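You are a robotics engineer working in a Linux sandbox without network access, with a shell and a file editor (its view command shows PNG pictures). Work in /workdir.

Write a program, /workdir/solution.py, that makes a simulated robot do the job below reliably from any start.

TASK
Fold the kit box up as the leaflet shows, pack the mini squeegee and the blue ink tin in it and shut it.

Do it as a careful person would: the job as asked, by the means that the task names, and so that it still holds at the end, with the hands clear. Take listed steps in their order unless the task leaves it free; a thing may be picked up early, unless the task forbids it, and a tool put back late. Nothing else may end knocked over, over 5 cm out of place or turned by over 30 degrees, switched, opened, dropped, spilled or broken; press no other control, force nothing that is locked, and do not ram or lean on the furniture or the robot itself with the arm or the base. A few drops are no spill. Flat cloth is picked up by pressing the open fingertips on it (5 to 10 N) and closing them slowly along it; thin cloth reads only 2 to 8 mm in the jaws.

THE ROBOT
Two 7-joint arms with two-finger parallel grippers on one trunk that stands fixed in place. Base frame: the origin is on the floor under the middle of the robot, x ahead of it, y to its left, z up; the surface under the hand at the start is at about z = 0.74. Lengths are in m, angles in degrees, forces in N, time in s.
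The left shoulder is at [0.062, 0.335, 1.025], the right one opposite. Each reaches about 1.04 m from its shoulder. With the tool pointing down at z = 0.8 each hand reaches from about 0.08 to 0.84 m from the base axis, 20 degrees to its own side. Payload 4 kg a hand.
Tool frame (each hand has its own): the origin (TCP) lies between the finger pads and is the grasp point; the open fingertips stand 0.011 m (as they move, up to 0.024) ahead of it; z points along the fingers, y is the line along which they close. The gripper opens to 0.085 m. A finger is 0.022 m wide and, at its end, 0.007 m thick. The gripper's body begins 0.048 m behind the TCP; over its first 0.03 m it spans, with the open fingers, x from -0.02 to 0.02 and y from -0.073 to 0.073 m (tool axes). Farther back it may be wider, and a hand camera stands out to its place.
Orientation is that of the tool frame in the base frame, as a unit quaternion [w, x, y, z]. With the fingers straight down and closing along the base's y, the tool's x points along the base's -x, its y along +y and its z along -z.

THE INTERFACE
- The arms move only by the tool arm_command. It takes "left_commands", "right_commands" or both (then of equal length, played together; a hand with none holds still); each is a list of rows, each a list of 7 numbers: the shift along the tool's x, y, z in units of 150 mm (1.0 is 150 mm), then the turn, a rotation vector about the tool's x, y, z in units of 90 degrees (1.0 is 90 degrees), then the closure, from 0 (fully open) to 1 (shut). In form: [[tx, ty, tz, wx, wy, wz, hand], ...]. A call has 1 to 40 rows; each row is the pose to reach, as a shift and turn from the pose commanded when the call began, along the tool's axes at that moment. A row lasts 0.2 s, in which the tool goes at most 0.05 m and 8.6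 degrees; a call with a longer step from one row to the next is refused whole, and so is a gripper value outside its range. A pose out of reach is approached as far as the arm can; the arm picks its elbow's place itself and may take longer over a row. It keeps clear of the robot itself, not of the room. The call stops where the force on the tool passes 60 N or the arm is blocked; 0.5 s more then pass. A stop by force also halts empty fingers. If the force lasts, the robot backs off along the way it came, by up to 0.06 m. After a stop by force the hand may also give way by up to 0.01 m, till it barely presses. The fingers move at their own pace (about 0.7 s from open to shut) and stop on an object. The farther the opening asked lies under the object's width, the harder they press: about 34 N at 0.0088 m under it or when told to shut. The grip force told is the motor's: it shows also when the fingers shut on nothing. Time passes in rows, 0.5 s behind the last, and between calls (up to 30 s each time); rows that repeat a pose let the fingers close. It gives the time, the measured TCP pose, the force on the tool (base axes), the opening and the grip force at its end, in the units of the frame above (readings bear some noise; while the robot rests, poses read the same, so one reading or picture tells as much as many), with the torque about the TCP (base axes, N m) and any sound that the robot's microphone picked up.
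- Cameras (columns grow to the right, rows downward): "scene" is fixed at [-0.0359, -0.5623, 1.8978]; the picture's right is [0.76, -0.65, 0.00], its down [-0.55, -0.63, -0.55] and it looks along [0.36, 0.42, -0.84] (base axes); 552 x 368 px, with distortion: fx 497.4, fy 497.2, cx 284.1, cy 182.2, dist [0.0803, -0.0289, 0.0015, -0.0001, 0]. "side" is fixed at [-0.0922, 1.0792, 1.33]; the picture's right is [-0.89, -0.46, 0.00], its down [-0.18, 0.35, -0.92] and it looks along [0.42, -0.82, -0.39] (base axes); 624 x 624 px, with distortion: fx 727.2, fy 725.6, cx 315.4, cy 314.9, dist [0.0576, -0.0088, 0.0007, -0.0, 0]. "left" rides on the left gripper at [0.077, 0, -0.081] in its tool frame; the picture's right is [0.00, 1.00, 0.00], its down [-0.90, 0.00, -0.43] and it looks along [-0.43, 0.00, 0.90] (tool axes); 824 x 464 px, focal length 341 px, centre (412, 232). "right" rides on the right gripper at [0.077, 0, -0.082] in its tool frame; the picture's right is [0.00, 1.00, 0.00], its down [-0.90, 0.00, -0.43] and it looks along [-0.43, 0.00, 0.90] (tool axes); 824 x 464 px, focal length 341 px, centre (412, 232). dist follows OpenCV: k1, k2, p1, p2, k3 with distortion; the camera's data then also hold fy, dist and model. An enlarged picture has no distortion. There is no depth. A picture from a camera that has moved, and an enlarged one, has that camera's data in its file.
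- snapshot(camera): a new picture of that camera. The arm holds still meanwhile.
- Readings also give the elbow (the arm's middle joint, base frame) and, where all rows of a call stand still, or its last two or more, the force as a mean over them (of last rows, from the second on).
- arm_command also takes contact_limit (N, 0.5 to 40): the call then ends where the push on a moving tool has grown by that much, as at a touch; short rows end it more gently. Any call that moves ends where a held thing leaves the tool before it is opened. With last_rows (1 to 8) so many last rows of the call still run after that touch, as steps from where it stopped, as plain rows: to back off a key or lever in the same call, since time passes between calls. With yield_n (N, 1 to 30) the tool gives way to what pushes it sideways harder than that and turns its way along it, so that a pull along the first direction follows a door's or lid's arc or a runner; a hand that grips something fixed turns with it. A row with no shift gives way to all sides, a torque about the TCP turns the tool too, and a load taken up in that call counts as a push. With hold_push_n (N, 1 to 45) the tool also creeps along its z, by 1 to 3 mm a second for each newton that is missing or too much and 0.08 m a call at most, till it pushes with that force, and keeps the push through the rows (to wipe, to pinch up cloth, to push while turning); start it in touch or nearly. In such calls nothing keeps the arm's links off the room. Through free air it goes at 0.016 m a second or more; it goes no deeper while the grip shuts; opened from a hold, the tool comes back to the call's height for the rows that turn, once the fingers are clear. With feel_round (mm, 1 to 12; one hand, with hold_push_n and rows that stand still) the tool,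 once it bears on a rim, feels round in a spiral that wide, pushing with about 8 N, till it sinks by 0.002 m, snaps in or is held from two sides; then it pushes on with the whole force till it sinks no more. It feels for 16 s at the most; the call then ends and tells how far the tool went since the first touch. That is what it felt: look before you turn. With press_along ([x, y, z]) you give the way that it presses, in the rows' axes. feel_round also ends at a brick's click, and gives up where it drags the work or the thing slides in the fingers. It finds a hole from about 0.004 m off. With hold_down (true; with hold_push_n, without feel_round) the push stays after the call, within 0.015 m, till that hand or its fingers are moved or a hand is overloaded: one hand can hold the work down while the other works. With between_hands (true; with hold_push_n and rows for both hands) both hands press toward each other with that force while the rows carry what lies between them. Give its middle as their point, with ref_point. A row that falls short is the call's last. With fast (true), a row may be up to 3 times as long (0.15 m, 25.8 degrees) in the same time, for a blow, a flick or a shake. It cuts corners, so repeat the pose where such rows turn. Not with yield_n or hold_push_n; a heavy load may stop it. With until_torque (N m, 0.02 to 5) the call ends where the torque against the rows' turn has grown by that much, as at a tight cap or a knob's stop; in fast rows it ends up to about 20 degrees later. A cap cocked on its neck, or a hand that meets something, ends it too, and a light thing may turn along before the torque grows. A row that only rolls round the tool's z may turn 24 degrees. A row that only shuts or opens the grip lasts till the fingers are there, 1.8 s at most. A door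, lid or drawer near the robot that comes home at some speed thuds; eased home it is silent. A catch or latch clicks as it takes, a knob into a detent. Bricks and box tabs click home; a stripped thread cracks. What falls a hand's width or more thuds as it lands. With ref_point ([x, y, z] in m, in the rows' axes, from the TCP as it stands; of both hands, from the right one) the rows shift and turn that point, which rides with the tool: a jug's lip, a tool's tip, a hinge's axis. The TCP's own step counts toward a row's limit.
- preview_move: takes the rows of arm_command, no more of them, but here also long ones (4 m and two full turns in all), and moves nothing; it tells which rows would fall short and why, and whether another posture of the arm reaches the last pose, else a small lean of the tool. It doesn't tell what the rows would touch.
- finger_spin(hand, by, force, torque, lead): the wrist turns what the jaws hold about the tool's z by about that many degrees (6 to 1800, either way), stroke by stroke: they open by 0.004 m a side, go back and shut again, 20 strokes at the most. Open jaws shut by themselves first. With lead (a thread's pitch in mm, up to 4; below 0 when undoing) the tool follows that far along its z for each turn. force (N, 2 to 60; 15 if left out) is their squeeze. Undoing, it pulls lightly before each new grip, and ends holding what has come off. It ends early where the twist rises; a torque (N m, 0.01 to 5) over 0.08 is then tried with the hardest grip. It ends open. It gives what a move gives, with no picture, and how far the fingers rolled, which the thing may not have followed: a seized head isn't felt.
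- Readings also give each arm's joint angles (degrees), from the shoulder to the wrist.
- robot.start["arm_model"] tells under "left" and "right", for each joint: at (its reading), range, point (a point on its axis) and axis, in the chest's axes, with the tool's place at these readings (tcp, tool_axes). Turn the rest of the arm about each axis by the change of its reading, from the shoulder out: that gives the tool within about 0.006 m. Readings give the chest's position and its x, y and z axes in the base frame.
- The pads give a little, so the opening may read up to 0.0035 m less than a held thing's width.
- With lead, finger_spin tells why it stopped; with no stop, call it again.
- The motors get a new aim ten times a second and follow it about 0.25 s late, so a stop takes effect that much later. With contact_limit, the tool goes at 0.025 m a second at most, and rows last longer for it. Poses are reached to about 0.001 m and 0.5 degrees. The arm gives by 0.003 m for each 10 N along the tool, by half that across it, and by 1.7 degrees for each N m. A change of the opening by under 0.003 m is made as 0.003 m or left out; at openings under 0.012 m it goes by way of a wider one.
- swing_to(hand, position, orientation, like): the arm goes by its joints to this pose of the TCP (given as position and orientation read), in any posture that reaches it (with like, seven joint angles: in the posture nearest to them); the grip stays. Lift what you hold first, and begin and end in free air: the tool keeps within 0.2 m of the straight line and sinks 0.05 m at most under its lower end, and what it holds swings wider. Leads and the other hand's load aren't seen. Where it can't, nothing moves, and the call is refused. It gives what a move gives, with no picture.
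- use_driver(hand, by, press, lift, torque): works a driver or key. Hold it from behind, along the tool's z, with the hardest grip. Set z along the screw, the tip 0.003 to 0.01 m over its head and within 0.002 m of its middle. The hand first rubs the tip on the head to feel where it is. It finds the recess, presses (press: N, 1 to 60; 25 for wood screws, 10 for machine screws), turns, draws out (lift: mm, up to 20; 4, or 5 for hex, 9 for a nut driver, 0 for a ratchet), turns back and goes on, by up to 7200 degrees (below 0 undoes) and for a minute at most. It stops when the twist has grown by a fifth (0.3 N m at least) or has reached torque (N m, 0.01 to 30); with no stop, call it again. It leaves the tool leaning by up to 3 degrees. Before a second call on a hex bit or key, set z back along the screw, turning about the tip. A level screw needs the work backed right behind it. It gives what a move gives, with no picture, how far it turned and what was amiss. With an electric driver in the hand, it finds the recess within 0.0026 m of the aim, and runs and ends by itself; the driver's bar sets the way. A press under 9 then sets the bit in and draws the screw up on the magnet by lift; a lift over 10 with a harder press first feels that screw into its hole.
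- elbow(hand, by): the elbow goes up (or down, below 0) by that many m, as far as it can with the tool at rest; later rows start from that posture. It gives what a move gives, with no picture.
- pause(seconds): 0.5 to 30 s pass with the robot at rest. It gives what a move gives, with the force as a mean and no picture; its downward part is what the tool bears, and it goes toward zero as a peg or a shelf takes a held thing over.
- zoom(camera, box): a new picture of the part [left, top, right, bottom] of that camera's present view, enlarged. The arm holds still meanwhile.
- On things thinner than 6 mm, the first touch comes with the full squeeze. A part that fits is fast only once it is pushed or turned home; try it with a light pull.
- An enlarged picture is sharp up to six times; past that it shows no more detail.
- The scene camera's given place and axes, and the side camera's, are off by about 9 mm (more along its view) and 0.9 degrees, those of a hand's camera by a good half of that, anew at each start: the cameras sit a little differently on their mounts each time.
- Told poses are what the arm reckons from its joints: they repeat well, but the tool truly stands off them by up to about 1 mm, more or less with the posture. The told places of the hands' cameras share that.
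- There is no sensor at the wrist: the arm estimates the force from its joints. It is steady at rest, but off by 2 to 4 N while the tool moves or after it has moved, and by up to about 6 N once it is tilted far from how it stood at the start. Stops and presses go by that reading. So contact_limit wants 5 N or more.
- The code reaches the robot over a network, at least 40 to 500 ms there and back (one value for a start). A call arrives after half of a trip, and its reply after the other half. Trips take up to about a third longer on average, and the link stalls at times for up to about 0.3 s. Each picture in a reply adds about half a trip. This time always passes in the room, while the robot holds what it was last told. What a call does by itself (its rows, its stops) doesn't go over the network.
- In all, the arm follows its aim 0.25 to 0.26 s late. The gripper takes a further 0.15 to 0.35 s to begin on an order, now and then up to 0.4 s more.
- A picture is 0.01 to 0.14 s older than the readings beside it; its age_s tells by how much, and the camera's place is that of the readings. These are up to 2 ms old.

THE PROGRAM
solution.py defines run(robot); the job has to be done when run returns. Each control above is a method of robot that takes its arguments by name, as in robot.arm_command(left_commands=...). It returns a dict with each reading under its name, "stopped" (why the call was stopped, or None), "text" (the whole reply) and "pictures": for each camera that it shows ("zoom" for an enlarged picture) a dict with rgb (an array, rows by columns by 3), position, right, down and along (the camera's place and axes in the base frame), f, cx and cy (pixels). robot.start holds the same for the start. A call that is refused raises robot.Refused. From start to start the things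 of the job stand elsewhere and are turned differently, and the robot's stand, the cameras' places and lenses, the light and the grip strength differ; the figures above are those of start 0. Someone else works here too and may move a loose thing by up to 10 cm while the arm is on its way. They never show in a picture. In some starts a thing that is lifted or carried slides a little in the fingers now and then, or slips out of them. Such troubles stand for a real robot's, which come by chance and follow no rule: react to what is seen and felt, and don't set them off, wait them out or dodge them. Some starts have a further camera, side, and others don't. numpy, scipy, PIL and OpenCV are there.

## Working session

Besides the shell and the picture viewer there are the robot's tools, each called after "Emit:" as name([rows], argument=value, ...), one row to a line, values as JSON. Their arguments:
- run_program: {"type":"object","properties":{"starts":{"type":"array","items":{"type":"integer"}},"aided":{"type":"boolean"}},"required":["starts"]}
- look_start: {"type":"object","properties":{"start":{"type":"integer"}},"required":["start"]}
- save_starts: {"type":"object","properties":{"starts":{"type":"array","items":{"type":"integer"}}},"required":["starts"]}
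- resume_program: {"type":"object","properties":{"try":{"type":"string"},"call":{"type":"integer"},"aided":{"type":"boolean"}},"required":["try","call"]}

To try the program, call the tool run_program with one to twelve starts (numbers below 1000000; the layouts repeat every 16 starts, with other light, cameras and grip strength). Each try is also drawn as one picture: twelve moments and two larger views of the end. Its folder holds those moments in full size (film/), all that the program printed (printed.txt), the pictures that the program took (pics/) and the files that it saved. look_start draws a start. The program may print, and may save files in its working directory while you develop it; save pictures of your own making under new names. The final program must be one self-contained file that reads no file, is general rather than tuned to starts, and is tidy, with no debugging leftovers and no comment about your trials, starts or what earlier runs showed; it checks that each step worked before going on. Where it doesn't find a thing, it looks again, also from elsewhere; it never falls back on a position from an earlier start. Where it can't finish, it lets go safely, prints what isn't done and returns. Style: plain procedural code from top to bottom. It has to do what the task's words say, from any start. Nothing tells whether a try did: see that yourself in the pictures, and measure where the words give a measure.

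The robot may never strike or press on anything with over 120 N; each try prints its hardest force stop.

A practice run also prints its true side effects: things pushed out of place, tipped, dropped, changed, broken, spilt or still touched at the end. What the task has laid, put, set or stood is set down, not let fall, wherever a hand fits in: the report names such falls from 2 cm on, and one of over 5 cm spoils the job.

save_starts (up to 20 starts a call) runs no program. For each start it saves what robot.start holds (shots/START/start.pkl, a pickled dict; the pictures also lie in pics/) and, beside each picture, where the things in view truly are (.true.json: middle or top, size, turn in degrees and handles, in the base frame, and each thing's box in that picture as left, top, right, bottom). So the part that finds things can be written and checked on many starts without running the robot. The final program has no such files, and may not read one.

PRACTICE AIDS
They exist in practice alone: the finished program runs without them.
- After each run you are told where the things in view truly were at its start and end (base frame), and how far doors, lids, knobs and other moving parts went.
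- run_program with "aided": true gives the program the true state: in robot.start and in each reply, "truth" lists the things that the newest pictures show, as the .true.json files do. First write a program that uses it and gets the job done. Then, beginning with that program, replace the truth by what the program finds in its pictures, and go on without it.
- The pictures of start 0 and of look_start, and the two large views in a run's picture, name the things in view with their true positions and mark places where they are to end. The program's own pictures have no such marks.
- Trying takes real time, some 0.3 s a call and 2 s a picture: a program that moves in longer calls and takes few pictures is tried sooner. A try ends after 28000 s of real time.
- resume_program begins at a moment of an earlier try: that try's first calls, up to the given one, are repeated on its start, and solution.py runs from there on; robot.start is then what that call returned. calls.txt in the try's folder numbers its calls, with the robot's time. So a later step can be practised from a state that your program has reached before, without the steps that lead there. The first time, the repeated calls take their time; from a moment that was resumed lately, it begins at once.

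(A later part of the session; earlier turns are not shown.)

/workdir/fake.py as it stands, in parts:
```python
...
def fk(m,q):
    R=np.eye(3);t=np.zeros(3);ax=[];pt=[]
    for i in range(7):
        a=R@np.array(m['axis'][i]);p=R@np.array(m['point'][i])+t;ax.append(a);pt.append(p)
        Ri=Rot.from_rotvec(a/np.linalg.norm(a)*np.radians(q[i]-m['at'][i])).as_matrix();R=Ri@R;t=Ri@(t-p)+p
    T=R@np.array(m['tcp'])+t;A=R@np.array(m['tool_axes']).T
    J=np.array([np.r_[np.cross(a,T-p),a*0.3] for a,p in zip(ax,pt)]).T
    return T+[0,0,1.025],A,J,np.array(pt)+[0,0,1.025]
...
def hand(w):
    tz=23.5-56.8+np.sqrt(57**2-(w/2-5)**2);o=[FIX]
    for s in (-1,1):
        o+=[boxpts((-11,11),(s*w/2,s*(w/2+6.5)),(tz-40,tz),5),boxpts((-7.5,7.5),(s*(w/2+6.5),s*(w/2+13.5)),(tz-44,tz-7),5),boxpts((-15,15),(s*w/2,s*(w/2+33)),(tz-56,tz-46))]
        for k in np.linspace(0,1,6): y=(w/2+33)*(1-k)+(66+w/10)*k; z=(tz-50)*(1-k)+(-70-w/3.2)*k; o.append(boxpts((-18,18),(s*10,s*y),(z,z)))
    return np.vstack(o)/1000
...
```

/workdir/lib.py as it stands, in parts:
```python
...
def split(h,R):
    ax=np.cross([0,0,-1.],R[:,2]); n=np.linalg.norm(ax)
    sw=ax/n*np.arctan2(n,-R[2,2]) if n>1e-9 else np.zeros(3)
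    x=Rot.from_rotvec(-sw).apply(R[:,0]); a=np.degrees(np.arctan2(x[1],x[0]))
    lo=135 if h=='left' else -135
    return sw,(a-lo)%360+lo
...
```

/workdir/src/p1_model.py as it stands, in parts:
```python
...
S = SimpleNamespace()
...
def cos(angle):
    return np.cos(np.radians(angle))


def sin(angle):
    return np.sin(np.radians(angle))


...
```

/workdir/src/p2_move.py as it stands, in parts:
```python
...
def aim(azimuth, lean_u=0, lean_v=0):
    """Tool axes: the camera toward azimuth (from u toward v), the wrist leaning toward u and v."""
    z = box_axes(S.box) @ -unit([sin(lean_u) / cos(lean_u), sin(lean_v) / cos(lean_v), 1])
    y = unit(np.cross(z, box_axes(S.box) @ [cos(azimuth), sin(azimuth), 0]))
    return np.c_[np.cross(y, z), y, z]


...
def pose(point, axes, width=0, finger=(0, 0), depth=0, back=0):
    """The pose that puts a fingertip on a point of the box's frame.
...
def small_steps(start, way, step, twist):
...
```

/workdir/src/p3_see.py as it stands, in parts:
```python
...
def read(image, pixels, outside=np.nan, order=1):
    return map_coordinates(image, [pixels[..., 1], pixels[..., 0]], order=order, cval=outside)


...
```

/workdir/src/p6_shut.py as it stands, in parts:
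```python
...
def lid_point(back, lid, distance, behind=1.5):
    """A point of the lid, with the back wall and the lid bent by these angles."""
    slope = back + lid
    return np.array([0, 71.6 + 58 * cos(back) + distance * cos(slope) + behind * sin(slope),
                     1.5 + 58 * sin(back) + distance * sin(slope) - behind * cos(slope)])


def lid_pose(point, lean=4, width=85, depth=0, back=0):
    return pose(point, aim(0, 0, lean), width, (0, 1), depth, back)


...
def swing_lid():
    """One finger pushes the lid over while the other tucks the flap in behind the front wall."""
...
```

```bash
cd /workdir; for s in 4 6; do cat runs/036_start$s/log.txt | cut -c1-230 | awk '/OOR/{n++; if(n>4) next} {print}' | grep -v " hold  " ; echo; done
```

```text
  0 t=0 STEP 0 prepare
 11 t=25 sight gee survey [497.4  10.3 144. ] err [ 0.4 -0.7 -1. ] z=8 tilt=0
 11 t=25 sight tin survey [291.  -40.6 104.6] err [11.   0.4 -0. ] z=8 tilt=0
 11 t=25 survey (390.9 287.0 28.0) err 0.5 0.3 0.1
 11 t=25 edge 224.0 work 470 mirror 1 {'left': array([-2.2, -4.1,  6.7, -0.1,  0.3, -0.1]), 'right': array([-4.7,  1.3, -4.9,  0.4, -0.3, -0.7])}
 13 t=31 sight tin pick_up [277.5 -42.6   0. ] err [-2.5 -1.6 -0. ] z=8 tilt=0
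 19 t=42 sight tin put_down [ 359.5 -247.    45. ] err [-3.5  0.   0. ] z=38 tilt=0
 24 t=49 sight tin put_down [ 362.  -248.9  161.6] err [-1.   0.1  0. ] z=8 tilt=0
 26 t=52 sight gee pick_up [497.6  11.5 144.6] err [ 0.6  0.5 -0.4] z=8 tilt=0
 32 t=62 sight gee put_down [ 632.9 -209.5   14. ] err [-3.1 -0.5  2. ] z=38 tilt=0
 37 t=69 sight gee put_down [ 638.1 -207.4   12.3] err [-0.9 -0.4  0.3] z=8 tilt=0
 39 t=73 slide_blank  54/0 (390.5 287.4 27.9) err 0.1 0.6 0.0
 59 t=103 slide_blank  107/0 (474.9 35.5 3.9) err 0.6 0.4 0.2
 61 t=105 slide_blank  82/0 (475.0 35.6 3.9) err 0.6 0.5 0.1
 72 t=122 slide_blank  105/0 (473.4 8.7 1.1) err 0.4 0.4 0.2
 72 t=122 STEP 1 raise_sides
 90 t=172 raise_sides  125/0 (474.9 9.6 0.7) err 0.4 0.4 0.2 s-=95/94 e--=-39/-39 e-+=-39/-39
110 t=224 raise_sides  138/0 (474.5 10.7 1.0) err 0.7 0.6 0.2 e--=-43/-39 s+=95/95 e+-=-39/-40 e++=-40/-40
110 t=224 STEP 2 fold_ears
120 t=274 fold_ears    120/0 (474.6 11.1 0.9) err 0.5 0.4 0.0 s-=91/90 e-+=96/86 s+=89/89 e++=28/87
126 t=298 fold_ears    124/0 (474.7 11.4 0.9) err 0.1 0.3 0.0
132 t=323 fold_ears    125/1 (475.2 11.5 1.0) err 0.4 0.2 0.2 e-+=93/86 e++=103/87
152 t=396 fold_ears    95/0 (477.0 10.2 0.5) err 1.2 0.9 -0.3 e--=92/87 e+-=84/88
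152 t=396 STEP 3 fold_front
171 t=439 raise_front  117/0 (477.3 10.7 0.9) err 0.9 1.5 0.5 front=48/46 top=0/10 inner=24/15 s-=88/88
194 t=490 fold_front   75/0 (493.9 10.6 1.2) err -0.1 0.9 -0.3 front=92/90 top=85/70 inner=105/109 e--=89/90
194 t=490 STEP 4 raise_wings
211 t=537 raise_wings  93/0 (496.5 14.1 0.7) err 0.2 0.4 0.0 w-=99/98
229 t=582 raise_wings  88/0 (495.0 14.5 0.7) err -0.8 0.9 -0.1 inner=90/64 e--=89/87 w+=99/99
229 t=582 STEP 5 raise_flap
247 t=622 raise_flap   162/0 (496.9 16.7 0.9) err 0.8 3.0 -0.0 flap=60/58 s-=91/89
247 t=622 STEP 6 pack_items
251 t=628 pack_items   29/10 (493.4 -2.3 0.9) err -2.5 -15.9 0.1 s-=94/89 s+=86/90
254 t=635 sight gee pick_up [ 637.5 -207.    11.9] err [-1.5  0.  -0.1] z=8 tilt=0
260 t=647 sight gee put_down [492.4  29.2   0. ] err [-2.6  0.2 -1. ] z=83 tilt=1
265 t=654 sight gee put_down [494.3  28.5   0. ] err [-0.7  0.5 -1. ] z=11 tilt=0
267 t=658 sight tin pick_up [ 362.  -248.9  153.4] err [-1.   0.1  0. ] z=8 tilt=0
273 t=670 sight tin put_down [492.8 -29.1 128.7] err [-1.2 -3.1 -0. ] z=83 tilt=0
278 t=676 sight tin put_down [494.6 -31.2  90. ] err [-0.4 -3.2  0. ] z=11 tilt=0
278 t=676 STEP 7 shut_lid
280 t=682 >> travel:294 hold:775 shut_lid:1085 ['the right upper arm leant on something, up to 68 N', 'hardest press of base, trunk or arm so far: 67 N', 'stopped in row 37 (right hand): the arm was blocked; the commanded pose is 
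281 t=691 >> travel:294 stand_by:306 clear_hands:1107 ['hardest press of base, trunk or arm so far: 67 N']
282 t=693 >> clear_hands:1106 ['hardest press of base, trunk or arm so far: 67 N']
283 t=694 >> travel:294 stand_by:306 clear_hands:1107 ['hardest press of base, trunk or arm so far: 67 N']
283 t=702 END clicks 0

  0 t=0 STEP 0 prepare
 11 t=24 sight gee survey [ 245.3 -173.9   69.4] err [ 0.3 -1.9 -0.6] z=8 tilt=0
 11 t=24 sight tin survey [380. -70.  90.] err [-1.  1. -0.] z=8 tilt=0
 11 t=24 survey (434.8 260.0 -40.1) err -0.1 -0.3 -0.0
 11 t=24 edge 176.0 work 447.0 mirror -1 {'left': array([-0.5,  2. , -0.5, -0.6, -0.6,  0. ]), 'right': array([ 1.1, -1.7,  2.6, -0.1, -0.2,  0.6])}
 13 t=29 sight tin pick_up [379.5 -71.5  90. ] err [-1.5 -0.5 -0. ] z=8 tilt=0
 19 t=40 sight tin put_down [ 375.5 -370.8    9.5] err [-2.5  1.2 -0. ] z=38 tilt=0
 24 t=47 sight tin put_down [ 376.2 -372.2    0. ] err [-1.8  1.8 -0. ] z=8 tilt=0
 26 t=50 sight gee pick_up [ 244.9 -172.9   69.7] err [-0.1 -0.9 -0.3] z=8 tilt=0
 32 t=62 sight gee put_down None 
 37 t=68 sight gee put_down [ 495.4 -399.5  172.9] err [-0.6  0.5  0.9] z=8 tilt=0
 39 t=75 slide_blank  89/3 (434.0 260.4 -40.1) err -1.0 0.2 0.0
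 60 t=113 slide_blank  108/7 (442.5 19.4 -2.6) err -0.4 -0.2 -0.0
 62 t=115 slide_blank  86/3 (442.7 19.4 -2.7) err -0.1 -0.2 -0.1
 72 t=129 slide_blank  109/7 (448.5 5.4 -0.6) err -0.1 0.0 -0.0
 72 t=129 STEP 1 raise_sides
 90 t=178 raise_sides  111/4 (449.8 4.1 -0.3) err -0.6 -0.2 0.1 s-=93/92 e--=-13/-30 e-+=-30/-30
110 t=228 raise_sides  135/2 (449.3 2.9 -0.8) err 0.1 0.2 -0.1 e--=-15/-30 s+=96/95 e+-=-41/-42 e++=-41/-42
110 t=228 STEP 2 fold_ears
120 t=277 fold_ears    126/0 (450.0 2.2 -0.8) err -0.2 0.2 0.1 s-=86/86 e--=-18/-30 e-+=84/88 s+=89/89 e++=84/86
140 t=347 fold_ears    101/0 (450.2 2.9 -0.6) err -0.3 -1.5 -0.1 e--=84/87 e+-=84/87
140 t=347 STEP 3 fold_front
159 t=388 raise_front  181/0 (452.0 5.1 -0.5) err 0.6 -0.3 0.0 front=47/48 top=27/8 inner=0/19 e-+=88/88
173 t=418 >> roll_inner_wall:947 fold_front:959 ['heard: click, click']
182 t=439 fold_front   179/15 (453.7 4.4 -0.6) err 0.8 -1.0 0.2 front=52/90 top=-3/91 inner=117/89
212 t=509 fold_front   175/17 (454.7 4.2 -0.7) err 0.8 -1.2 0.1 top=0/91 inner=109/88
242 t=578 fold_front   208/34 (451.2 4.4 -0.7) err -3.4 -1.0 0.1 top=0/90 inner=0/89 s-=93/? e+-=81/90
253 t=609 END clicks 2
```

```bash
cd /workdir && grep -n "roll_inner\|fold_front" runs/036_start4/moves.txt | cut -c1-175 | head -24;  echo; grep -n "roll_inner\|fold_front" runs/036_start6/moves.txt | cut -c1-175 | head -24; tail -9 runs/036_start4/moves.txt | cut -c1-200; grep -n "lid" steps.py | head -30
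```

```text
149:155 405.1 lift_edge:802 raise_front:903 fold_front:957 right [   0.3 -158.1   18. ] [ 1.  -8.3  2.6] 71.5 [ -4  51 -39 104  43  40 -59] 
150:156 407.2 lift_edge:805 raise_front:903 fold_front:957 right [   0.5 -148.7   52.8] [  0.  -10.6   0.7] 71.5 [ -4  47 -42 103  40  44 -57] 
151:157 412.6 lift_edge:810 raise_front:903 fold_front:957 right [  -0.4 -122.    71.6] [ 0.5 -5.9  6.5] 71.5 [ -1  46 -43 100  38  47 -58] 
152:158 414.1 raise_front:904 fold_front:957 right [  -0.1 -105.    59.3] [ 1.  -5.2  1.1] 70.8 [  1  48 -43  99  39  46 -60] 
153:159 415.2 raise_front:906 fold_front:957 right [  -0.3 -102.4   57. ] [ 0.5 -2.7  1.2] 70.8 [  5  48 -41  97  40  50 -62] 
154:160 416.3 raise_front:906 fold_front:957 right [  -0.3 -109.9   61.2] [ 0.1 -2.3 -0.2] 55.2 [  4  48 -41  98  39  50 -61] 
155:161 417.4 raise_front:906 fold_front:957 right [  -0.4 -117.3   63.7] [ 0.8 -2.   0.9] 40.5 [  3  47 -41  98  39  50 -61] 
156:162 419.0 raise_front:906 fold_front:957 right [  -0.4 -124.4   65.2] [-0.2 -2.4  1.1] 25.5 [  2  47 -41  99  39  49 -60] 
157:163 420.6 raise_front:906 fold_front:957 right [  -0.4 -131.1   65.6] [ 0.2 -2.4 -1.2] 12.1 [  1  46 -41 100  39  49 -60] 
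158:164 422.4 raise_front:907 fold_front:957 right [  -0.1 -135.5   65.4] [ 0.1 -2.1  0.9] 2.9 [  0  46 -41 100  39  49 -59] 
159:165 426.7 raise_front:909 fold_front:957 right [ -0.1 -74.  125.8] [ 1.9 -3.3 -7.2] 2.9 [  7  44 -44  90  34  60 -60] 
160:167 434.3 raise_front:911 fold_front:957 right [   0.  -100.8  117.8] [ 3.7  4.5 -7.9] 2.9 [  2  44 -45  94  35  57 -58] 
161:168 436.0 raise_front:912 fold_front:957 right [   0.1 -102.7  117.6] [ 0.8 -0.2 -0.8] 60.5 [  2  44 -45  94  35  57 -58] 
162:169 437.1 raise_front:913 fold_front:957 right [  -0.3 -103.6  162.3] [ 0.8 -0.4 -0.3] 60.5 [  1  40 -47  91  31  63 -55] 
163:170 438.9 travel:294 raise_front:914 fold_front:957 right [  -0.1 -191.6  179.5] [ 1.2  1.  -1. ] 85.1 [-13  35 -50  97  30  62 -46] 
164:172 442.2 travel:294 roll_inner_wall:933 fold_front:95 right [   0.5 -197.4   78.1] [ 1.8  1.  -0.1] 85.1 [-37  55 -57 109  24  34 -23] 
165:173 447.3 roll_inner_wall:934 fold_front:959 right [ -0.  -80.8  54.9] [ 1.3 -3.9  2.9] 85.6 [-18  55 -50 108  24  24 -34] 
166:174 450.1 roll_inner_wall:936 fold_front:959 right [ -0.4 -64.9  68.6] [ 0.7 -1.6  1.6] 44.9 [-16  54 -51 106  23  25 -36] 
167:175 452.0 roll_inner_wall:939 fold_front:959 right [  0.4 -65.4  62.3] [ 2.6 -0.7  0.4] 42.5 [-13  52 -48 106  23  25 -38] stopped in row 4 (right hand): the held thing le
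168:176 455.3 roll_inner_wall:939 fold_front:959 right [  0.7 -66.7  56.5] [ 0.8 -0.6  6.6] 18.7 [ 12  46 -30  95  27  44 -53] 
169:177 456.6 roll_inner_wall:939 fold_front:959 right [  0.4 -66.   56.8] [1.3 0.6 6. ] 18.7 [ 15  46 -29  94  28  47 -55] 
170:178 458.1 roll_inner_wall:940 fold_front:959 right [  0.5 -66.4  56.9] [0.5 0.1 5.4] 18.5 [ 15  46 -29  94  28  47 -55] 
171:179 460.2 roll_inner_wall:941 fold_front:959 right [  0.8 -66.5  56.9] [ 0.9 -0.3  0.5] 18.5 [ 15  46 -29  94  28  47 -55] 
172:180 462.1 roll_inner_wall:942 fold_front:959 right [ 28.2 -65.8  49.1] [ 3.2 -0.3 -1.1] 19.6 [ 15  50 -29  87  27  50 -51] stopped in row 4 (right hand): the held thing le

141:143 355.9 lift_edge:802 raise_front:903 fold_front:957 left [   1.2 -158.1   18.2] [ 1.3 -9.2  1. ] 71.8 [ 20  41  -1 111  -5  27 -16] 
142:144 358.0 lift_edge:805 raise_front:903 fold_front:957 left [   1.1 -148.3   53.2] [  0.9 -10.2   1.4] 72.2 [ 22  37  -1 110  -5  33 -18] 
143:145 363.2 lift_edge:810 raise_front:903 fold_front:957 left [   0.7 -122.5   72.1] [-3.3 -7.3  7.5] 72.2 [ 26  35   0 107  -5  37 -22] 
144:146 364.6 raise_front:904 fold_front:957 left [   1.2 -104.9   59.8] [ 0.2 -5.3  2.9] 70.7 [ 27  37   0 106  -5  35 -22] 
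145:147 365.6 raise_front:906 fold_front:957 left [   1.1 -102.9   57.2] [-0.1 -4.   0.8] 70.7 [ 31  38   3 104  -3  38 -26] 
146:148 366.6 raise_front:906 fold_front:957 left [   1.  -110.1   61.5] [-0.2 -2.4  0.2] 55.1 [ 31  37   3 105  -3  38 -26] 
147:149 368.2 raise_front:906 fold_front:957 left [   1.1 -117.5   64. ] [-0.  -2.8 -0.4] 40.7 [ 30  37   3 105  -3  38 -25] 
148:150 369.2 raise_front:906 fold_front:957 left [   0.4 -125.4   64.9] [-1.8 -2.9  0.5] 25.2 [ 29  36   3 106  -3  38 -24] 
149:151 370.8 raise_front:906 fold_front:957 left [   0.9 -131.7   65.8] [ 1.3 -1.7  1.1] 12.6 [ 28  36   3 106  -3  38 -24] 
150:152 372.4 raise_front:907 fold_front:957 left [   0.5 -136.5   65.5] [-1.9 -3.6  0.5] 3.0 [ 27  36   2 107  -3  37 -23] 
151:153 376.6 raise_front:909 fold_front:957 left [  1.2 -73.3 125.3] [-0.9 -2.1 -5.4] 3.0 [ 35  33   3  97  -2  50 -30] 
152:155 384.0 raise_front:911 fold_front:957 left [   1.2 -101.9  117.7] [-0.9  3.8 -7.8] 3.0 [ 31  32   2 101  -3  47 -26] 
153:156 385.6 raise_front:912 fold_front:957 left [   1.1 -103.6  117.7] [ 0.7  1.8 -1.4] 60.3 [ 31  32   3 101  -2  47 -27] 
154:157 386.6 raise_front:913 fold_front:957 left [   1.4 -103.7  163.2] [-0.6  1.4 -1.9] 60.3 [ 32  28   3  98  -2  54 -27] 
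155:158 388.2 travel:294 raise_front:914 fold_front:957 left [   0.8 -190.9  179.4] [-0.1 -1.  -0.3] 85.1 [ 22  23   4 103  -2  54 -17] 
156:160 391.3 travel:294 roll_inner_wall:933 fold_front:95 left [   0.5 -197.6   78.1] [-0.9  0.5 -1.7] 85.1 [-17  38 -18 115 -35  35  33] 
157:161 396.3 roll_inner_wall:934 fold_front:959 left [  1.1 -80.6  55.4] [-1.6 -4.3  4.2] 85.5 [ -3  43 -22 114 -41  23  25] 
158:162 399.0 roll_inner_wall:936 fold_front:959 left [  1.5 -64.6  69.9] [ 0.7 -0.8  1.3] 45.9 [  0  41 -20 113 -40  25  21] 
159:163 403.1 roll_inner_wall:939 fold_front:959 left [  1.2 -66.3  55.1] [ 2.  -0.2  0. ] 26.6 [ 24  38   0 108 -28  30   0] stopped in row 16 (left hand): the held thing lef
160:164 405.1 roll_inner_wall:939 fold_front:959 left [  0.4 -65.8  54.4] [ 1.9 -1.7 -1. ] 18.9 [ 36  39  10 104 -20  36 -12] stopped in row 6 (left hand): the held thing left
161:165 406.4 roll_inner_wall:939 fold_front:959 left [  0.3 -66.   54.7] [1.4 2.1 1.5] 13.7 [ 43  40  15 101 -16  40 -18] 
162:166 408.2 roll_inner_wall:940 fold_front:959 left [  0.3 -67.8  55. ] [ 1.4 -2.6  3. ] 9.2 [ 43  40  15 101 -16  40 -19] 
163:167 409.6 roll_inner_wall:941 fold_front:959 left [  0.5 -65.2  54.8] [-1.4  3.2  0.9] 18.9 [ 43  40  15 101 -16  40 -19] 
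164:168 411.2 roll_inner_wall:942 fold_front:959 left [ 43.4 -66.3  46.9] [1.7 3.2 1.9] 18.9 [ 39  45  14  93 -16  44 -17] 
275 673.2 touch:235 put_down:742 pack:1016 pack_items: right [  0.9 -20.9  40.2] [ 0.4 -1.2  1.1] 51.7 [ 13  54 -40  86  40  54  26] stopped in row 3 (right hand): the force on the to
276 674.7 put_down:746 pack:1016 pack_items:1026 right [  0.9 -20.8  40.2] [ 0.5 -0.9  0.9] 64.0 [ 13  54 -40  86  40  54  26] 
277 676.4 put_down:747 pack:1016 pack_items:1026 right [  0.5 -21.4 135.3] [ 1.4  0.4 -0.2] 64.0 [ 12  47 -44  82  34  65  30] 
279 682.5 travel:294 shut_lid:1084 left [  0.8 319.5 148.8] [-0.  -0.5  0.9] 84.7 [ 20  28  26 104 -15  52 -78] 
279 682.5 travel:294 shut_lid:1084 right [   0.1 -170.3  139.9] [0.8 0.2 0.3] 85.1 [  20   31    1   97    0   51 -108] 
280 691.2 travel:294 hold:775 shut_lid:1085 right [-45.8 -91.4 156.6] [ 1.9 -0.1  0.2] 0.0 [-46  76 -82 115  36  31  88] stopped in row 37 (right hand): the arm was blocke
281 693.1 travel:294 stand_by:306 clear_hands:1107 left [ -5.5 437.8 229.2] [0.4 1.  0.5] 84.7 [  6  22  29  96 -12  65 -64] 
282 694.5 clear_hands:1106 right [-45.8 -91.6 156.7] [ 2.3 -0.4 -0.2] 24.9 [-46  76 -82 115  36  31  88] 
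283 702.4 travel:294 stand_by:306 clear_hands:1107 right [ -19.4 -432.9  230.4] [-0.  -0.5  0.4] 85.1 [-25  22 -14  95   6  64 -81] 
115:def lid_flap():
123:def lid_point(b,l,s,off=1.5,u=0):
128:    return lid_point(b,l,133,0)+[0,r*cs(a)+1.5*sn(a),r*sn(a)-1.5*cs(a)]
137:def shut_lid():
149:    move({K:[A(lid_point(b,l,133-lag),lean,up=m) for b,l,lag,lean,m in ((1,25,5,18,2),(2,26,5,32,3),(4,27,5,46,6),(5,27,4,58,10))]},step=6,turn=6,soft=True)
152:    move({K:[A(lid_point(b,l,s),60) for b,l,s in ((7,27,118),(12,27,105),(18,27,s0))]},step=6,turn=6,soft=True)
154:    move({K:[A(lid_point(b,l,s0),lean) for b,l,lean in ((25,27,60),(35,29,58),(45,31,54),(60,37,50),(72,43,47),(82,49,45),(88,54,45),(90,57,45))]},step=8,soft=True)
157:    move({K:[A(lid_point(90,57,s0),45,x) for x in (80,74,68,w,w)]},step=8,soft=True)
158:    move({K:[A(lid_point(90,57,s0),16,w)]},soft=True)
166:    p=where(K,w,sy*w/2); s1=(p-lid_point(88,78,0))@unit(lid_point(88,78,1)-lid_point(88,78,0)); print('s1',s1)
168:    move({K:[A(lid_point(88,78,s1),lean+5,w+5),A(lid_point(88,78,s1),lean+12,w+10),A(lid_point(88,78,s1),25,w+10)]},step=5,turn=5,soft=True)
170:    move({K:[A(lid_point(90,l,s1-6.5),20,w+10,6.5) for l in (78,82,86,90,94)]},step=3,soft=True)
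172:    move({K:[A(lid_point(90,90,s1-6.5)+[0,0,10],20,w+10,6.5)]},step=3,soft=True); look('eased',F,'scene')
```

View /workdir/runs/036_start4/film.png

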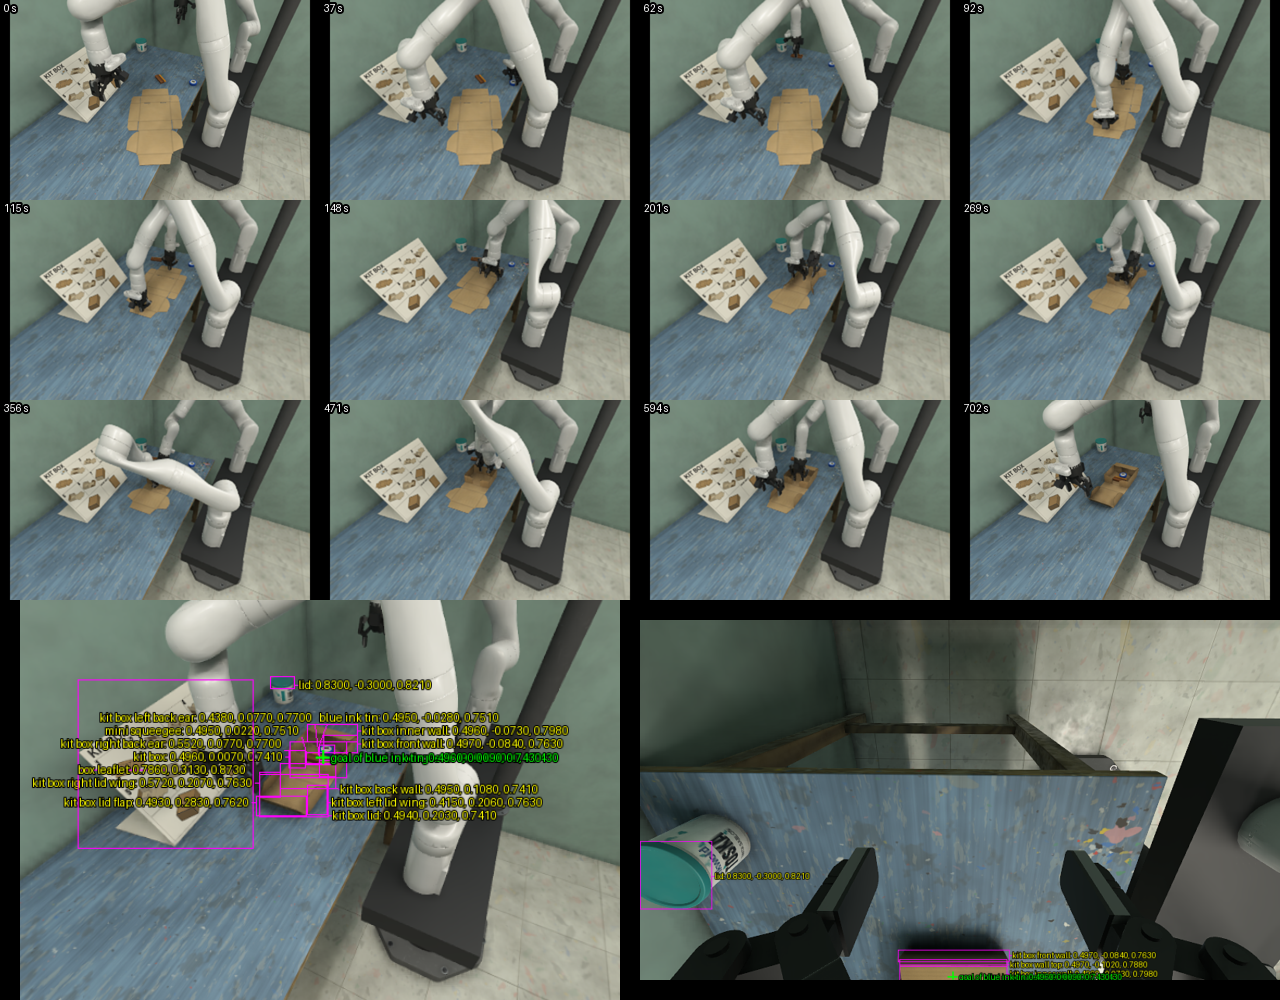

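```bash
cd /workdir && ls runs/036_start4/film shots/4/pics; python3 - <<'E'
from PIL import Image
import glob
a=[Image.open(f).convert('RGB') for f in ('shots/4/pics/000_scene.png',)+tuple(glob.glob('shots/4/pics/000_side.png'))+('shots/4/pics/000_right.png',sorted(glob.glob('runs/036_start4/film/*'))[-2])]
W=Image.new('RGB',(1500,1000)); 
for i,im in enumerate(a):
    im.thumbnail((750,500)); W.paste(im,((i%2)*750,(i//2)*500))
W.save('tmp/a.png')
E
sed -n 1,60p fake.py; sed -n 137,147p steps.py
```

```text
runs/036_start4/film:
00_0s.png
01_37s.png
02_62s.png
03_92s.png
04_115s.png
05_148s.png
06_201s.png
07_269s.png
08_356s.png
09_471s.png
10_594s.png
11_702s.png

shots/4/pics:
000_left.json
000_left.png
000_left.true.json
000_right.json
000_right.png
000_right.true.json
000_scene.json
000_scene.png
000_scene.true.json
000_side.json
000_side.png
000_side.true.json
"""Offline stand-in: kinematics only. usage: fake.py START [x y yaw]"""
import sys,pickle,json,runpy,os,numpy as np
from scipy.spatial.transform import Rotation as Rot
from scipy.spatial import cKDTree
def fk(m,q):
    R=np.eye(3);t=np.zeros(3);ax=[];pt=[]
    for i in range(7):
        a=R@np.array(m['axis'][i]);p=R@np.array(m['point'][i])+t;ax.append(a);pt.append(p)
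        Ri=Rot.from_rotvec(a/np.linalg.norm(a)*np.radians(q[i]-m['at'][i])).as_matrix();R=Ri@R;t=Ri@(t-p)+p
    T=R@np.array(m['tcp'])+t;A=R@np.array(m['tool_axes']).T
    J=np.array([np.r_[np.cross(a,T-p),a*0.3] for a,p in zip(ax,pt)]).T
    return T+[0,0,1.025],A,J,np.array(pt)+[0,0,1.025]
def ik(m,q,p,R):
    lo,hi=np.array(m['range']).T
    for it in range(14):
        T,A,J,pt=fk(m,q);e=np.r_[p-T,0.3*Rot.from_matrix(R@A.T).as_rotvec()]
        if it>1 and np.abs(e).max()<2e-4: break
        Ji=J.T@np.linalg.inv(J@J.T+1e-4*np.eye(6))
        pull=-np.sign(q-(lo+hi)/2)*np.clip(25-np.minimum(q-lo,hi-q),0,25)*0.15
        q=np.clip(q+np.clip(np.degrees(Ji@e),-10,10)+(np.eye(7)-Ji@J)@pull*(it<4),lo,hi)
    return q,np.linalg.norm(e),pt
def boxpts(x,y,z,d=9):
    g=[np.linspace(a,b,max(2,int(abs(b-a)/d)+1)) for a,b in (x,y,z)]
    return np.array(np.meshgrid(*g)).reshape(3,-1).T
def cyl(r,z0,z1): return np.array([(r*np.cos(a),r*np.sin(a),z) for a in np.arange(0,6.28,0.25) for z in np.arange(z0,z1,10)])
FIX=np.vstack([cyl(42,-170,-78),cyl(46,-300,-170),cyl(58,-360,-260),boxpts((-18,18),(-40,40),(-80,-50)),boxpts((68,104),(-15,15),(-125,-86)),boxpts((40,70),(-8,8),(-135,-115)),boxpts((-55,-37),(-15,15),(-128,-85)),boxpts((40,86),(-47,47),(-190,-158))])
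def hand(w):
    tz=23.5-56.8+np.sqrt(57**2-(w/2-5)**2);o=[FIX]
    for s in (-1,1):
        o+=[boxpts((-11,11),(s*w/2,s*(w/2+6.5)),(tz-40,tz),5),boxpts((-7.5,7.5),(s*(w/2+6.5),s*(w/2+13.5)),(tz-44,tz-7),5),boxpts((-15,15),(s*w/2,s*(w/2+33)),(tz-56,tz-46))]
        for k in np.linspace(0,1,6): y=(w/2+33)*(1-k)+(66+w/10)*k; z=(tz-50)*(1-k)+(-70-w/3.2)*k; o.append(boxpts((-18,18),(s*10,s*y),(z,z)))
    return np.vstack(o)/1000
class Robot:
    class Refused(Exception): pass
    def __init__(s,n):
        s.n=n;s.start=pickle.load(open(f'/workdir/shots/{n}/start.pkl','rb'));s.m=s.start['arm_model'];s.t=0;s.calls=0
        s.q={h:np.array(s.m[h]['at']) for h in s.m};s.p={};s.w={h:85. for h in s.m};s.pt={}
        for h in s.m:
            T,A,_,s.pt[h]=fk(s.m[h],s.q[h]);q=s.start[h+'_orientation'];s.p[h]=(np.array(s.start[h+'_position']),Rot.from_quat(np.roll(q,-1)).as_matrix())
        s.truth=[t for c in ('scene','left','right','side') for t in json.load(open(f'/workdir/shots/{n}/pics/000_{c}.true.json'))['things']]
    def reply(s,stopped=None,text=''):
        s.calls+=1;r=dict(t=round(s.t,1),stopped=stopped,text='t: 0'+text,pictures={},truth=s.truth)
        for h in s.m: r.update({h+'_position':list(s.p[h][0]),h+'_orientation':list(np.roll(Rot.from_matrix(s.p[h][1]).as_quat(),1)),h+'_contact_force':[0,0,0],h+'_gripper_width':s.w[h]/1000,h+'_gripper_force':0,h+'_joint angles':list(s.q[h])})
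        return r
    def arm_command(s,left_commands=None,right_commands=None,**kw):
        cm={h:np.array(c) for h,c in (('left',left_commands),('right',right_commands)) if c is not None};p0=dict(s.p);stop=None;worst={};gap=9;low=9
        assert len({len(c) for c in cm.values()})==1
        for i in range(len(next(iter(cm.values())))):
            assert i<40
            for h,c in cm.items():
                p=p0[h][0]+p0[h][1]@c[i,:3]*0.15;R=p0[h][1]@Rot.from_rotvec(c[i,3:6]*np.pi/2).as_matrix()
                assert np.linalg.norm(p-s.p[h][0])<=0.05 and np.degrees(Rot.from_matrix(s.p[h][1].T@R).magnitude())<=8.6 and 0<=c[i,6]<=1,'row'
                s.p[h]=(p,R);s.w[h]=85*(1-c[i,6]);s.q[h],e,s.pt[h]=ik(s.m[h],s.q[h],p,R)
                if e>0.002: worst[h]=max(worst.get(h,(0,)),(round(e*1000),list(np.round(s.q[h]).astype(int).tolist())))
            H={h:hand(s.w[h])@s.p[h][1].T+s.p[h][0] for h in s.m}
            gap=min(gap,cKDTree(H['left']).query(H['right'],distance_upper_bound=0.05)[0].min());s.t+=0.2
            z=min(H[h][:,2].min() for h in cm);low=min(low,z)
            if 'contact_limit' in kw and z<0.7405: stop='touch';break
        s.t+=0.5
        if worst or gap<0.02: print(f'   FAKE call {s.calls+1} t={s.t:.0f}',worst,'gap %.0f'%(gap*1000))
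def shut_lid():
    F,K=S['F'],S['K']; az=0 if S['B'][0,0]>0 else 180
    sy=np.sign(aim(az)[:,1]@Dn(0,1,0))
    A=lambda p,lean=4,w=85,dy=0,up=0: pose(p,aim(az,0,lean),w,sy*(w/2+dy),0,up)
    travel({K:A((0,312,24))})
    move({K:[A((0,262.6+50*cs(a),50*sn(a)-15)) for a in (45,55,65,75,85)]+[A((0,266,30)),A((0,266,8))]},step=7,soft=True)
    move({K:[A((0,266,-6))]},step=2,contact_limit=8)
    z=where(K,85,sy*42.5)[2]-0.3; look('down',F,'scene')
    move({K:[A((0,266,z)),A((0,257,z))]},step=4,soft=True)
    e=where(K,85,sy*42.5)[1]-264.1; print('   z %.1f edge %.1f'%(z,e),Fb(K))
    move({K:[A((0,129.6+e+128.5*cs(a),z+134.5*sn(a))) for a in np.linspace(0,24,9)]},step=8,soft=True)
```

View /workdir/tmp/a.png

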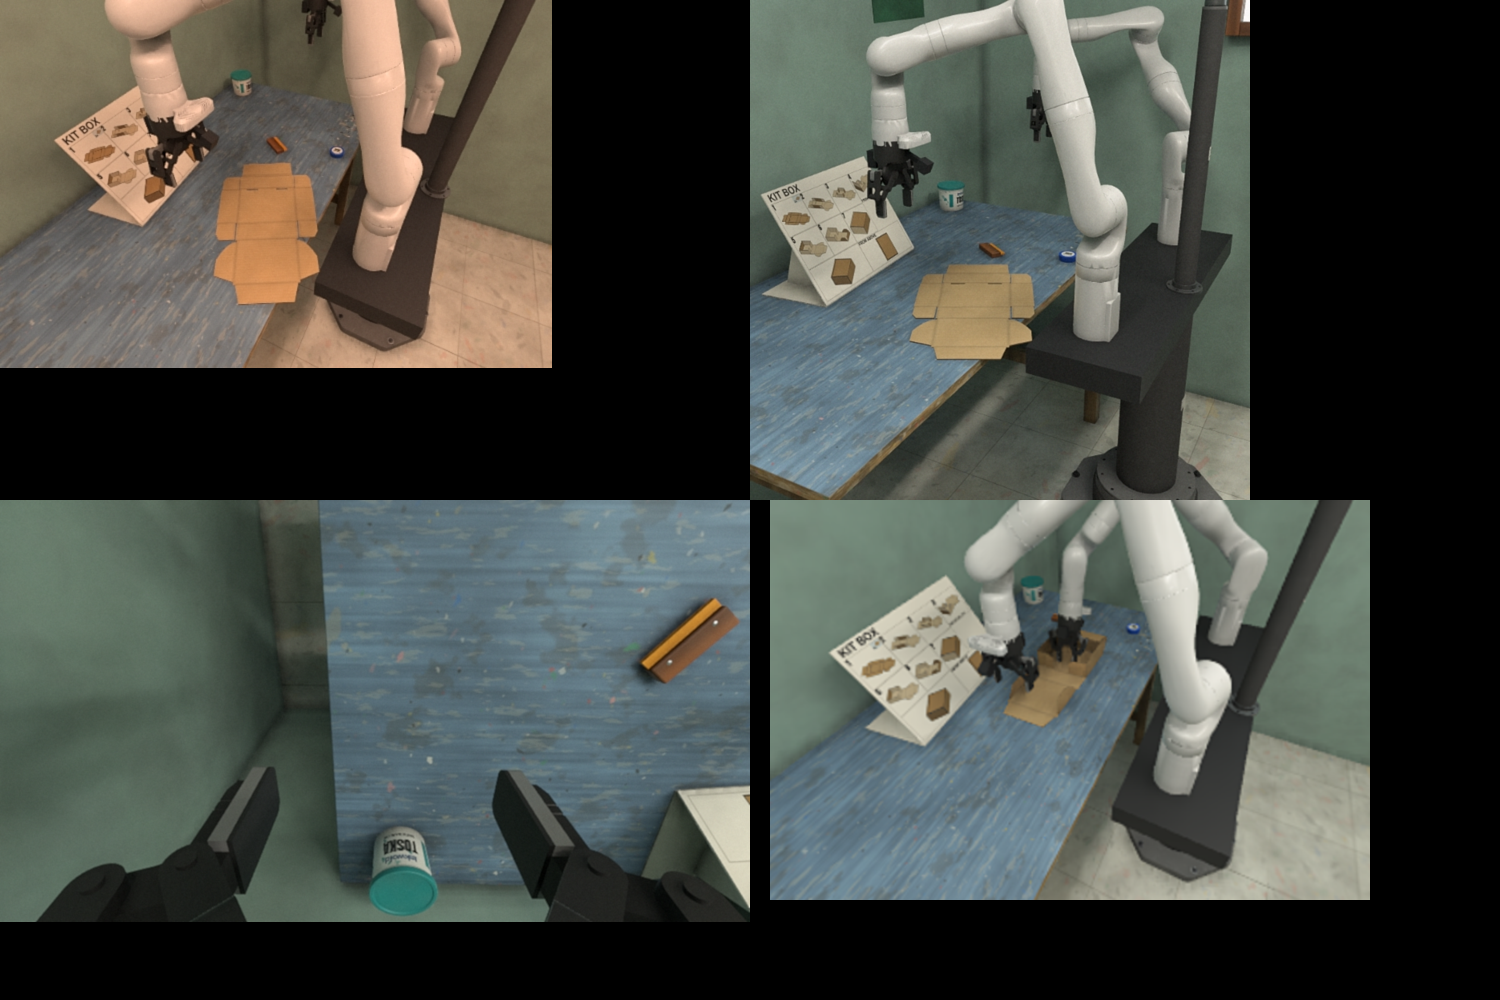

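```bash
cd /workdir && cat > elb.py <<'E'
import re,sys,numpy as np
for d in sys.argv[2:]:
    print(d); last=None
    for l in open(f'runs/{d}/moves.txt'):
        g=re.findall(r'\[([^\]]*)\]',l); q=np.array(g[-1].split(),float); h='left' if ' left [' in l else 'right'
        y=335-420*np.sin(np.radians(q[1]))*np.sin(np.radians(q[0])); z=1025+420*np.cos(np.radians(q[1]))
        if y>float(sys.argv[1]):
            key=(h,round(y/25))
            if key!=last: print('  ',l[:l.index(h+' [')][:56],h,'y=%.0f z=%.0f'%(y,z),q.astype(int))
            last=key
E
python3 elb.py 500 036_start4 036_start6; python3 - <<'E'
from PIL import Image
W=Image.new('RGB',(1600,1068))
for n in range(16):
    im=Image.open(f'shots/{n}/pics/000_scene.png').convert('RGB'); im=im.resize((400,267)); W.paste(im,((n%4)*400,(n//4)*267))
W.save('tmp/a.png')
E
```

```text
036_start4
   172 442.2 travel:294 roll_inner_wall:933 fold_front:95  right y=542 z=1266 [-37  55 -57 109  24  34 -23]
   280 691.2 travel:294 hold:775 shut_lid:1085  right y=628 z=1127 [-46  76 -82 115  36  31  88]
036_start6
   124 290.9 travel:294 hold:775 fold_ears:877  right y=527 z=1196 [-30  66 -86 110  59  44 106]
   127 294.3 travel:294 hold:777 fold_ears:877  right y=511 z=1148 [-26  73 -71 114  75  32 100]
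   183 449.4 travel:294 hold:775 fold_front:966  right y=521 z=1196 [-29  66 -86 109  58  44 107]
   186 452.5 travel:294 hold:777 fold_front:966  right y=505 z=1148 [-25  73 -71 113  73  31 102]
   213 518.9 travel:294 hold:775 fold_front:966  right y=515 z=1222 [-29  62 -82 110  53  40 111]
   214 519.7 travel:294 hold:775 fold_front:966  right y=509 z=1222 [-28  62 -81 110  53  40 111]
```

View /workdir/tmp/a.png

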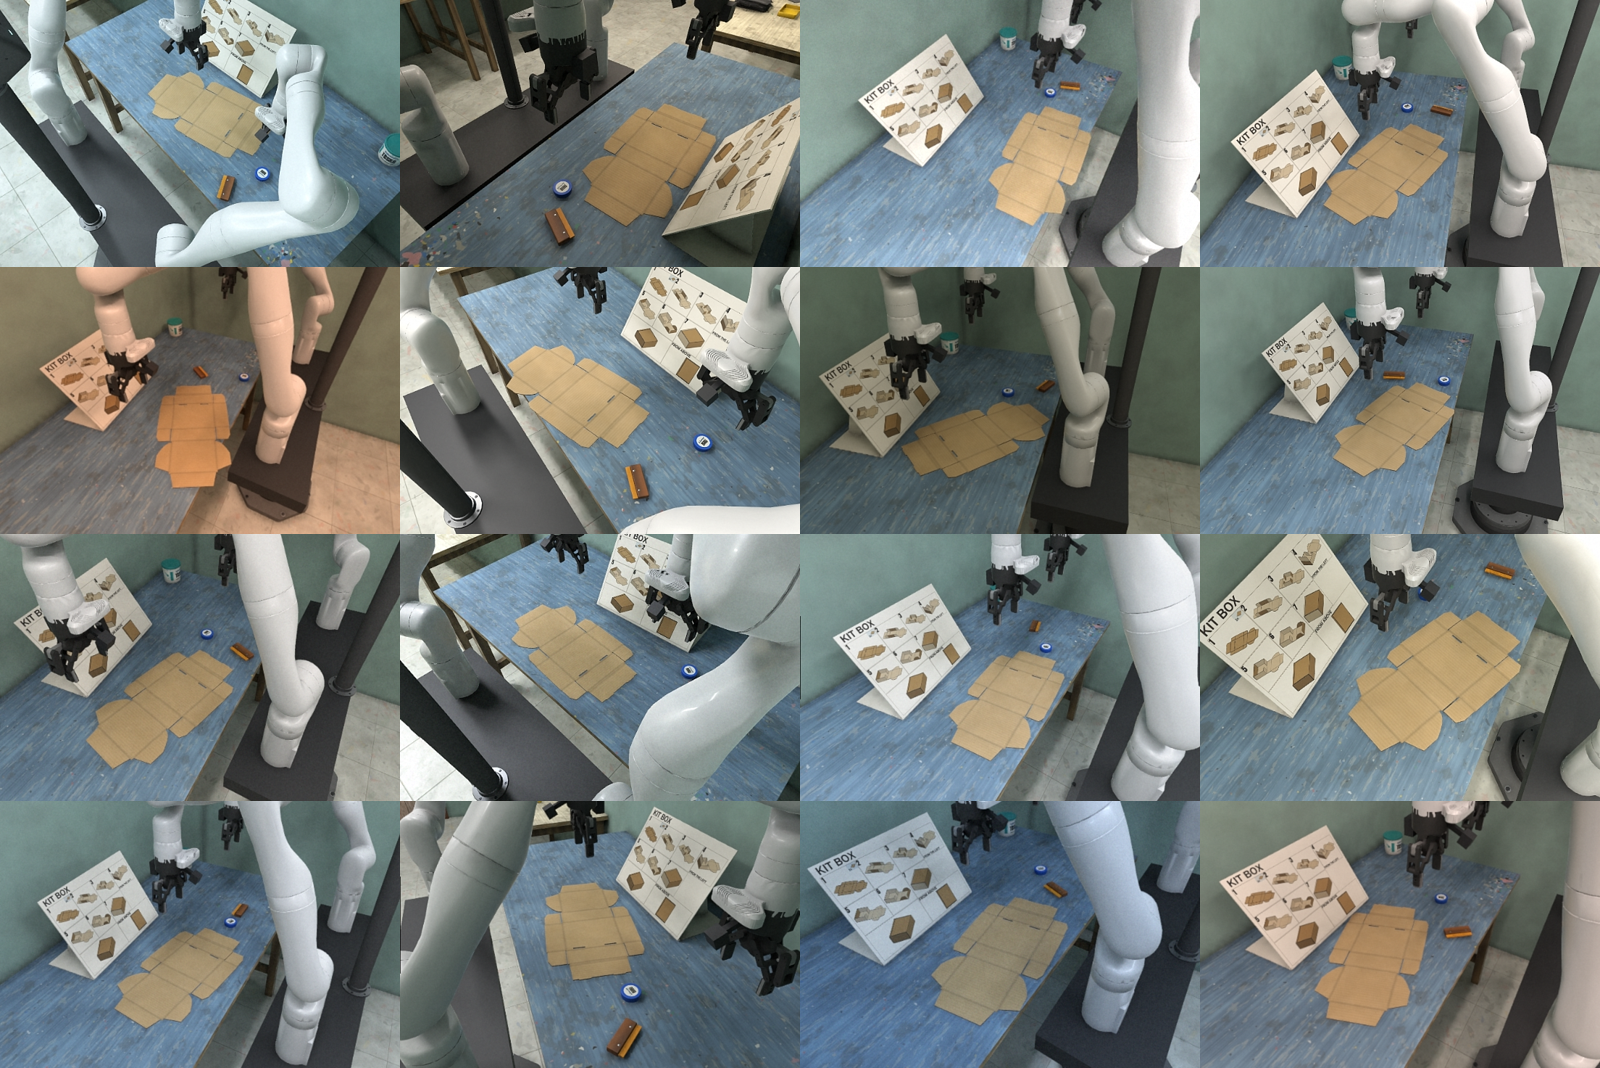

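```bash
cd /workdir && python3 - <<'E'
import pickle,numpy as np,cv2
for n in range(16):
    st=pickle.load(open(f'shots/{n}/start.pkl','rb')); out=[]
    for c,p in st['pictures'].items():
        hsv=cv2.cvtColor(p['rgb'],cv2.COLOR_RGB2HSV); m=((hsv[...,0]>78)&(hsv[...,0]<95)&(hsv[...,1]>130)&(hsv[...,2]>60)).astype(np.uint8)
        m=cv2.morphologyEx(m,cv2.MORPH_OPEN,np.ones((5,5))); k,l,s,ce=cv2.connectedComponentsWithStats(m)
        if k>1:
            i=1+s[1:,4].argmax(); d=np.array(p['along'])+(ce[i][0]-p['cx'])/p['f']*np.array(p['right'])+(ce[i][1]-p['cy'])/p['f']*np.array(p['down']); o=np.array(p['position'])
            out.append((c,np.round((o+d*(0.822-o[2])/d[2])[:2],2).tolist()))
    print(n,out,'elbow',st['right_elbow'][1])
import fake,sys
exec(open('src/p1_model.py').read()+open('src/p2_move.py').read())
st=pickle.load(open('shots/4/start.pkl','rb')); m=st['arm_model']['right']
from scipy.optimize import least_squares
def up(p,R,q0):
    def f(q):
        T,A,_,pt=fake.fk(m,q); return np.r_[(T-p/1000)*100,Rotation.from_matrix(R@A.T).as_rotvec()*30,q[2]*0.002]
    r=least_squares(f,q0); return np.round(r.x).astype(int),round(r.cost,4)
for x in (420,490,560):
    S.box=dict(x=x,y=0,yaw=0,mirror=1)
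    for az,u in ((180,-55),(0,55)):
        p,R,_=pose((u,-70,60),aim(az,0,-72),0,(0,-1),6.5)
        print(x,az,[up(p,R,[0,50,0,100,q5,80,q7]) for q5,q7 in ((-70,-0.+(az>0)*170),(-70,-170*(az>0)))])
E
```

```text
0 [('scene', [0.89, -0.49]), ('right', [0.86, -0.49]), ('left', [0.86, -0.5]), ('side', [0.89, -0.53])] elbow -0.5052
1 [('side', [0.78, -0.54])] elbow -0.3688
2 [('scene', [0.92, -0.45]), ('right', [0.86, -0.4]), ('left', [0.78, -0.29]), ('side', [0.78, -0.23])] elbow -0.4891
3 [('scene', [0.83, -0.38]), ('right', [0.82, -0.4]), ('left', [0.74, -0.26]), ('side', [0.84, -0.37])] elbow -0.484
4 [('right', [0.83, -0.3]), ('side', [0.81, -0.26])] elbow -0.533
5 [('right', [0.83, -0.4]), ('side', [0.81, -0.37])] elbow -0.4789
6 [('scene', [0.82, -0.43]), ('right', [0.77, -0.41])] elbow -0.3209
7 [('scene', [0.94, -0.46]), ('side', [0.72, -0.15])] elbow -0.298
8 [('scene', [0.82, -0.35])] elbow -0.2451
9 [('side', [0.84, -0.49])] elbow -0.3502
10 [('right', [0.92, -0.36]), ('left', [0.86, -0.32])] elbow -0.3629
11 [('right', [0.88, -0.34]), ('side', [0.88, -0.32])] elbow -0.322
12 [] elbow -0.4
13 [('right', [0.82, -0.5]), ('left', [0.83, -0.47]), ('side', [0.73, -0.29])] elbow -0.2388
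14 [('scene', [0.83, -0.44]), ('right', [0.84, -0.37]), ('side', [0.79, -0.36])] elbow -0.3639
15 [('scene', [0.91, -0.41]), ('left', [0.9, -0.44])] elbow -0.3437
420 180 [(array([-10,  63,   0, 129, -84,  70, 282]), np.float64(0.0)), (array([-10,  63,   0, 129, -84,  70, -78]), np.float64(0.0))]
420 0 [(array([ -8,  62,   0, 109, -80,  73,  81]), np.float64(0.0)), (array([ -8,  62,   0, 109, -80,  73,  81]), np.float64(0.0))]
490 180 [(array([ -8,  62,   0, 117, -81,  72, 269]), np.float64(0.0)), (array([ -8,  62,   0, 117, -81,  72, -91]), np.float64(0.0))]
490 0 [(array([ -7,  65,   0,  95, -78,  75,  69]), np.float64(0.0)), (array([ -7,  65,   0,  95, -78,  75,  69]), np.float64(0.0))]
560 180 [(array([ -7,  63,   0, 103, -79,  74, 256]), np.float64(0.0)), (array([  -7,   63,    0,  103,  -79,   74, -104]), np.float64(0.0))]
560 0 [(array([ -6,  69,   0,  79, -76,  78,  58]), np.float64(0.0)), (array([ -6,  69,   0,  79, -76,  78,  58]), np.float64(0.0))]
```

```bash
cd /workdir && cat > tmp/gap.py <<'E'
import glob,sys; sys.path.insert(0,'/workdir')
import fake
from scipy.spatial import cKDTree
exec(''.join(open(f).read() for f in sorted(glob.glob('src/p[0-9]_*.py'))))
S.box=dict(x=470,y=0,yaw=0,mirror=1); S.front,S.rear='right','left'
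P=[]
S.aim={'left':lid_pose(lid_point(18,27,93),60)}
def move(ways,step=40,twist=8,**k):
    for h,w in ways.items():
        P.extend(small_steps(S.aim[h],w,step,twist)); S.aim[h]=w[-1]
def tool(h): return S.aim[h][:2]
def wait(s): pass
swing_lid()
def pts(g): return 1000*fake.hand(g[2])@g[1].T+g[0]
for az,u,lu,lv in ((180,-55,0,-72),(0,55,0,-72),(0,60,0,-72),(0,60,30,-72),(0,60,45,-72)):
    F=pts(pose((u,-70,60),aim(az,lu,lv),0,(0,-1),6.5)); T=cKDTree(F)
    g=[T.query(pts(p))[0].min() for p in P]; k=int(np.argmin(g)); print(az,u,lu,'gap %.0f at %d/%d'%(g[k],k,len(P)),'low %.0f'%(F[:,2].min()-740),'maxu %.0f'%(F[:,0].max()-470))
E
python3 tmp/gap.py
```

```text
180 -55 0 gap 22 at 60/81 low 32 maxu 3
0 55 0 gap 22 at 60/81 low 32 maxu 159
0 60 0 gap 27 at 60/81 low 32 maxu 164
0 60 30 gap 36 at 60/81 low 31 maxu 188
0 60 45 gap 39 at 63/81 low 29 maxu 229
```

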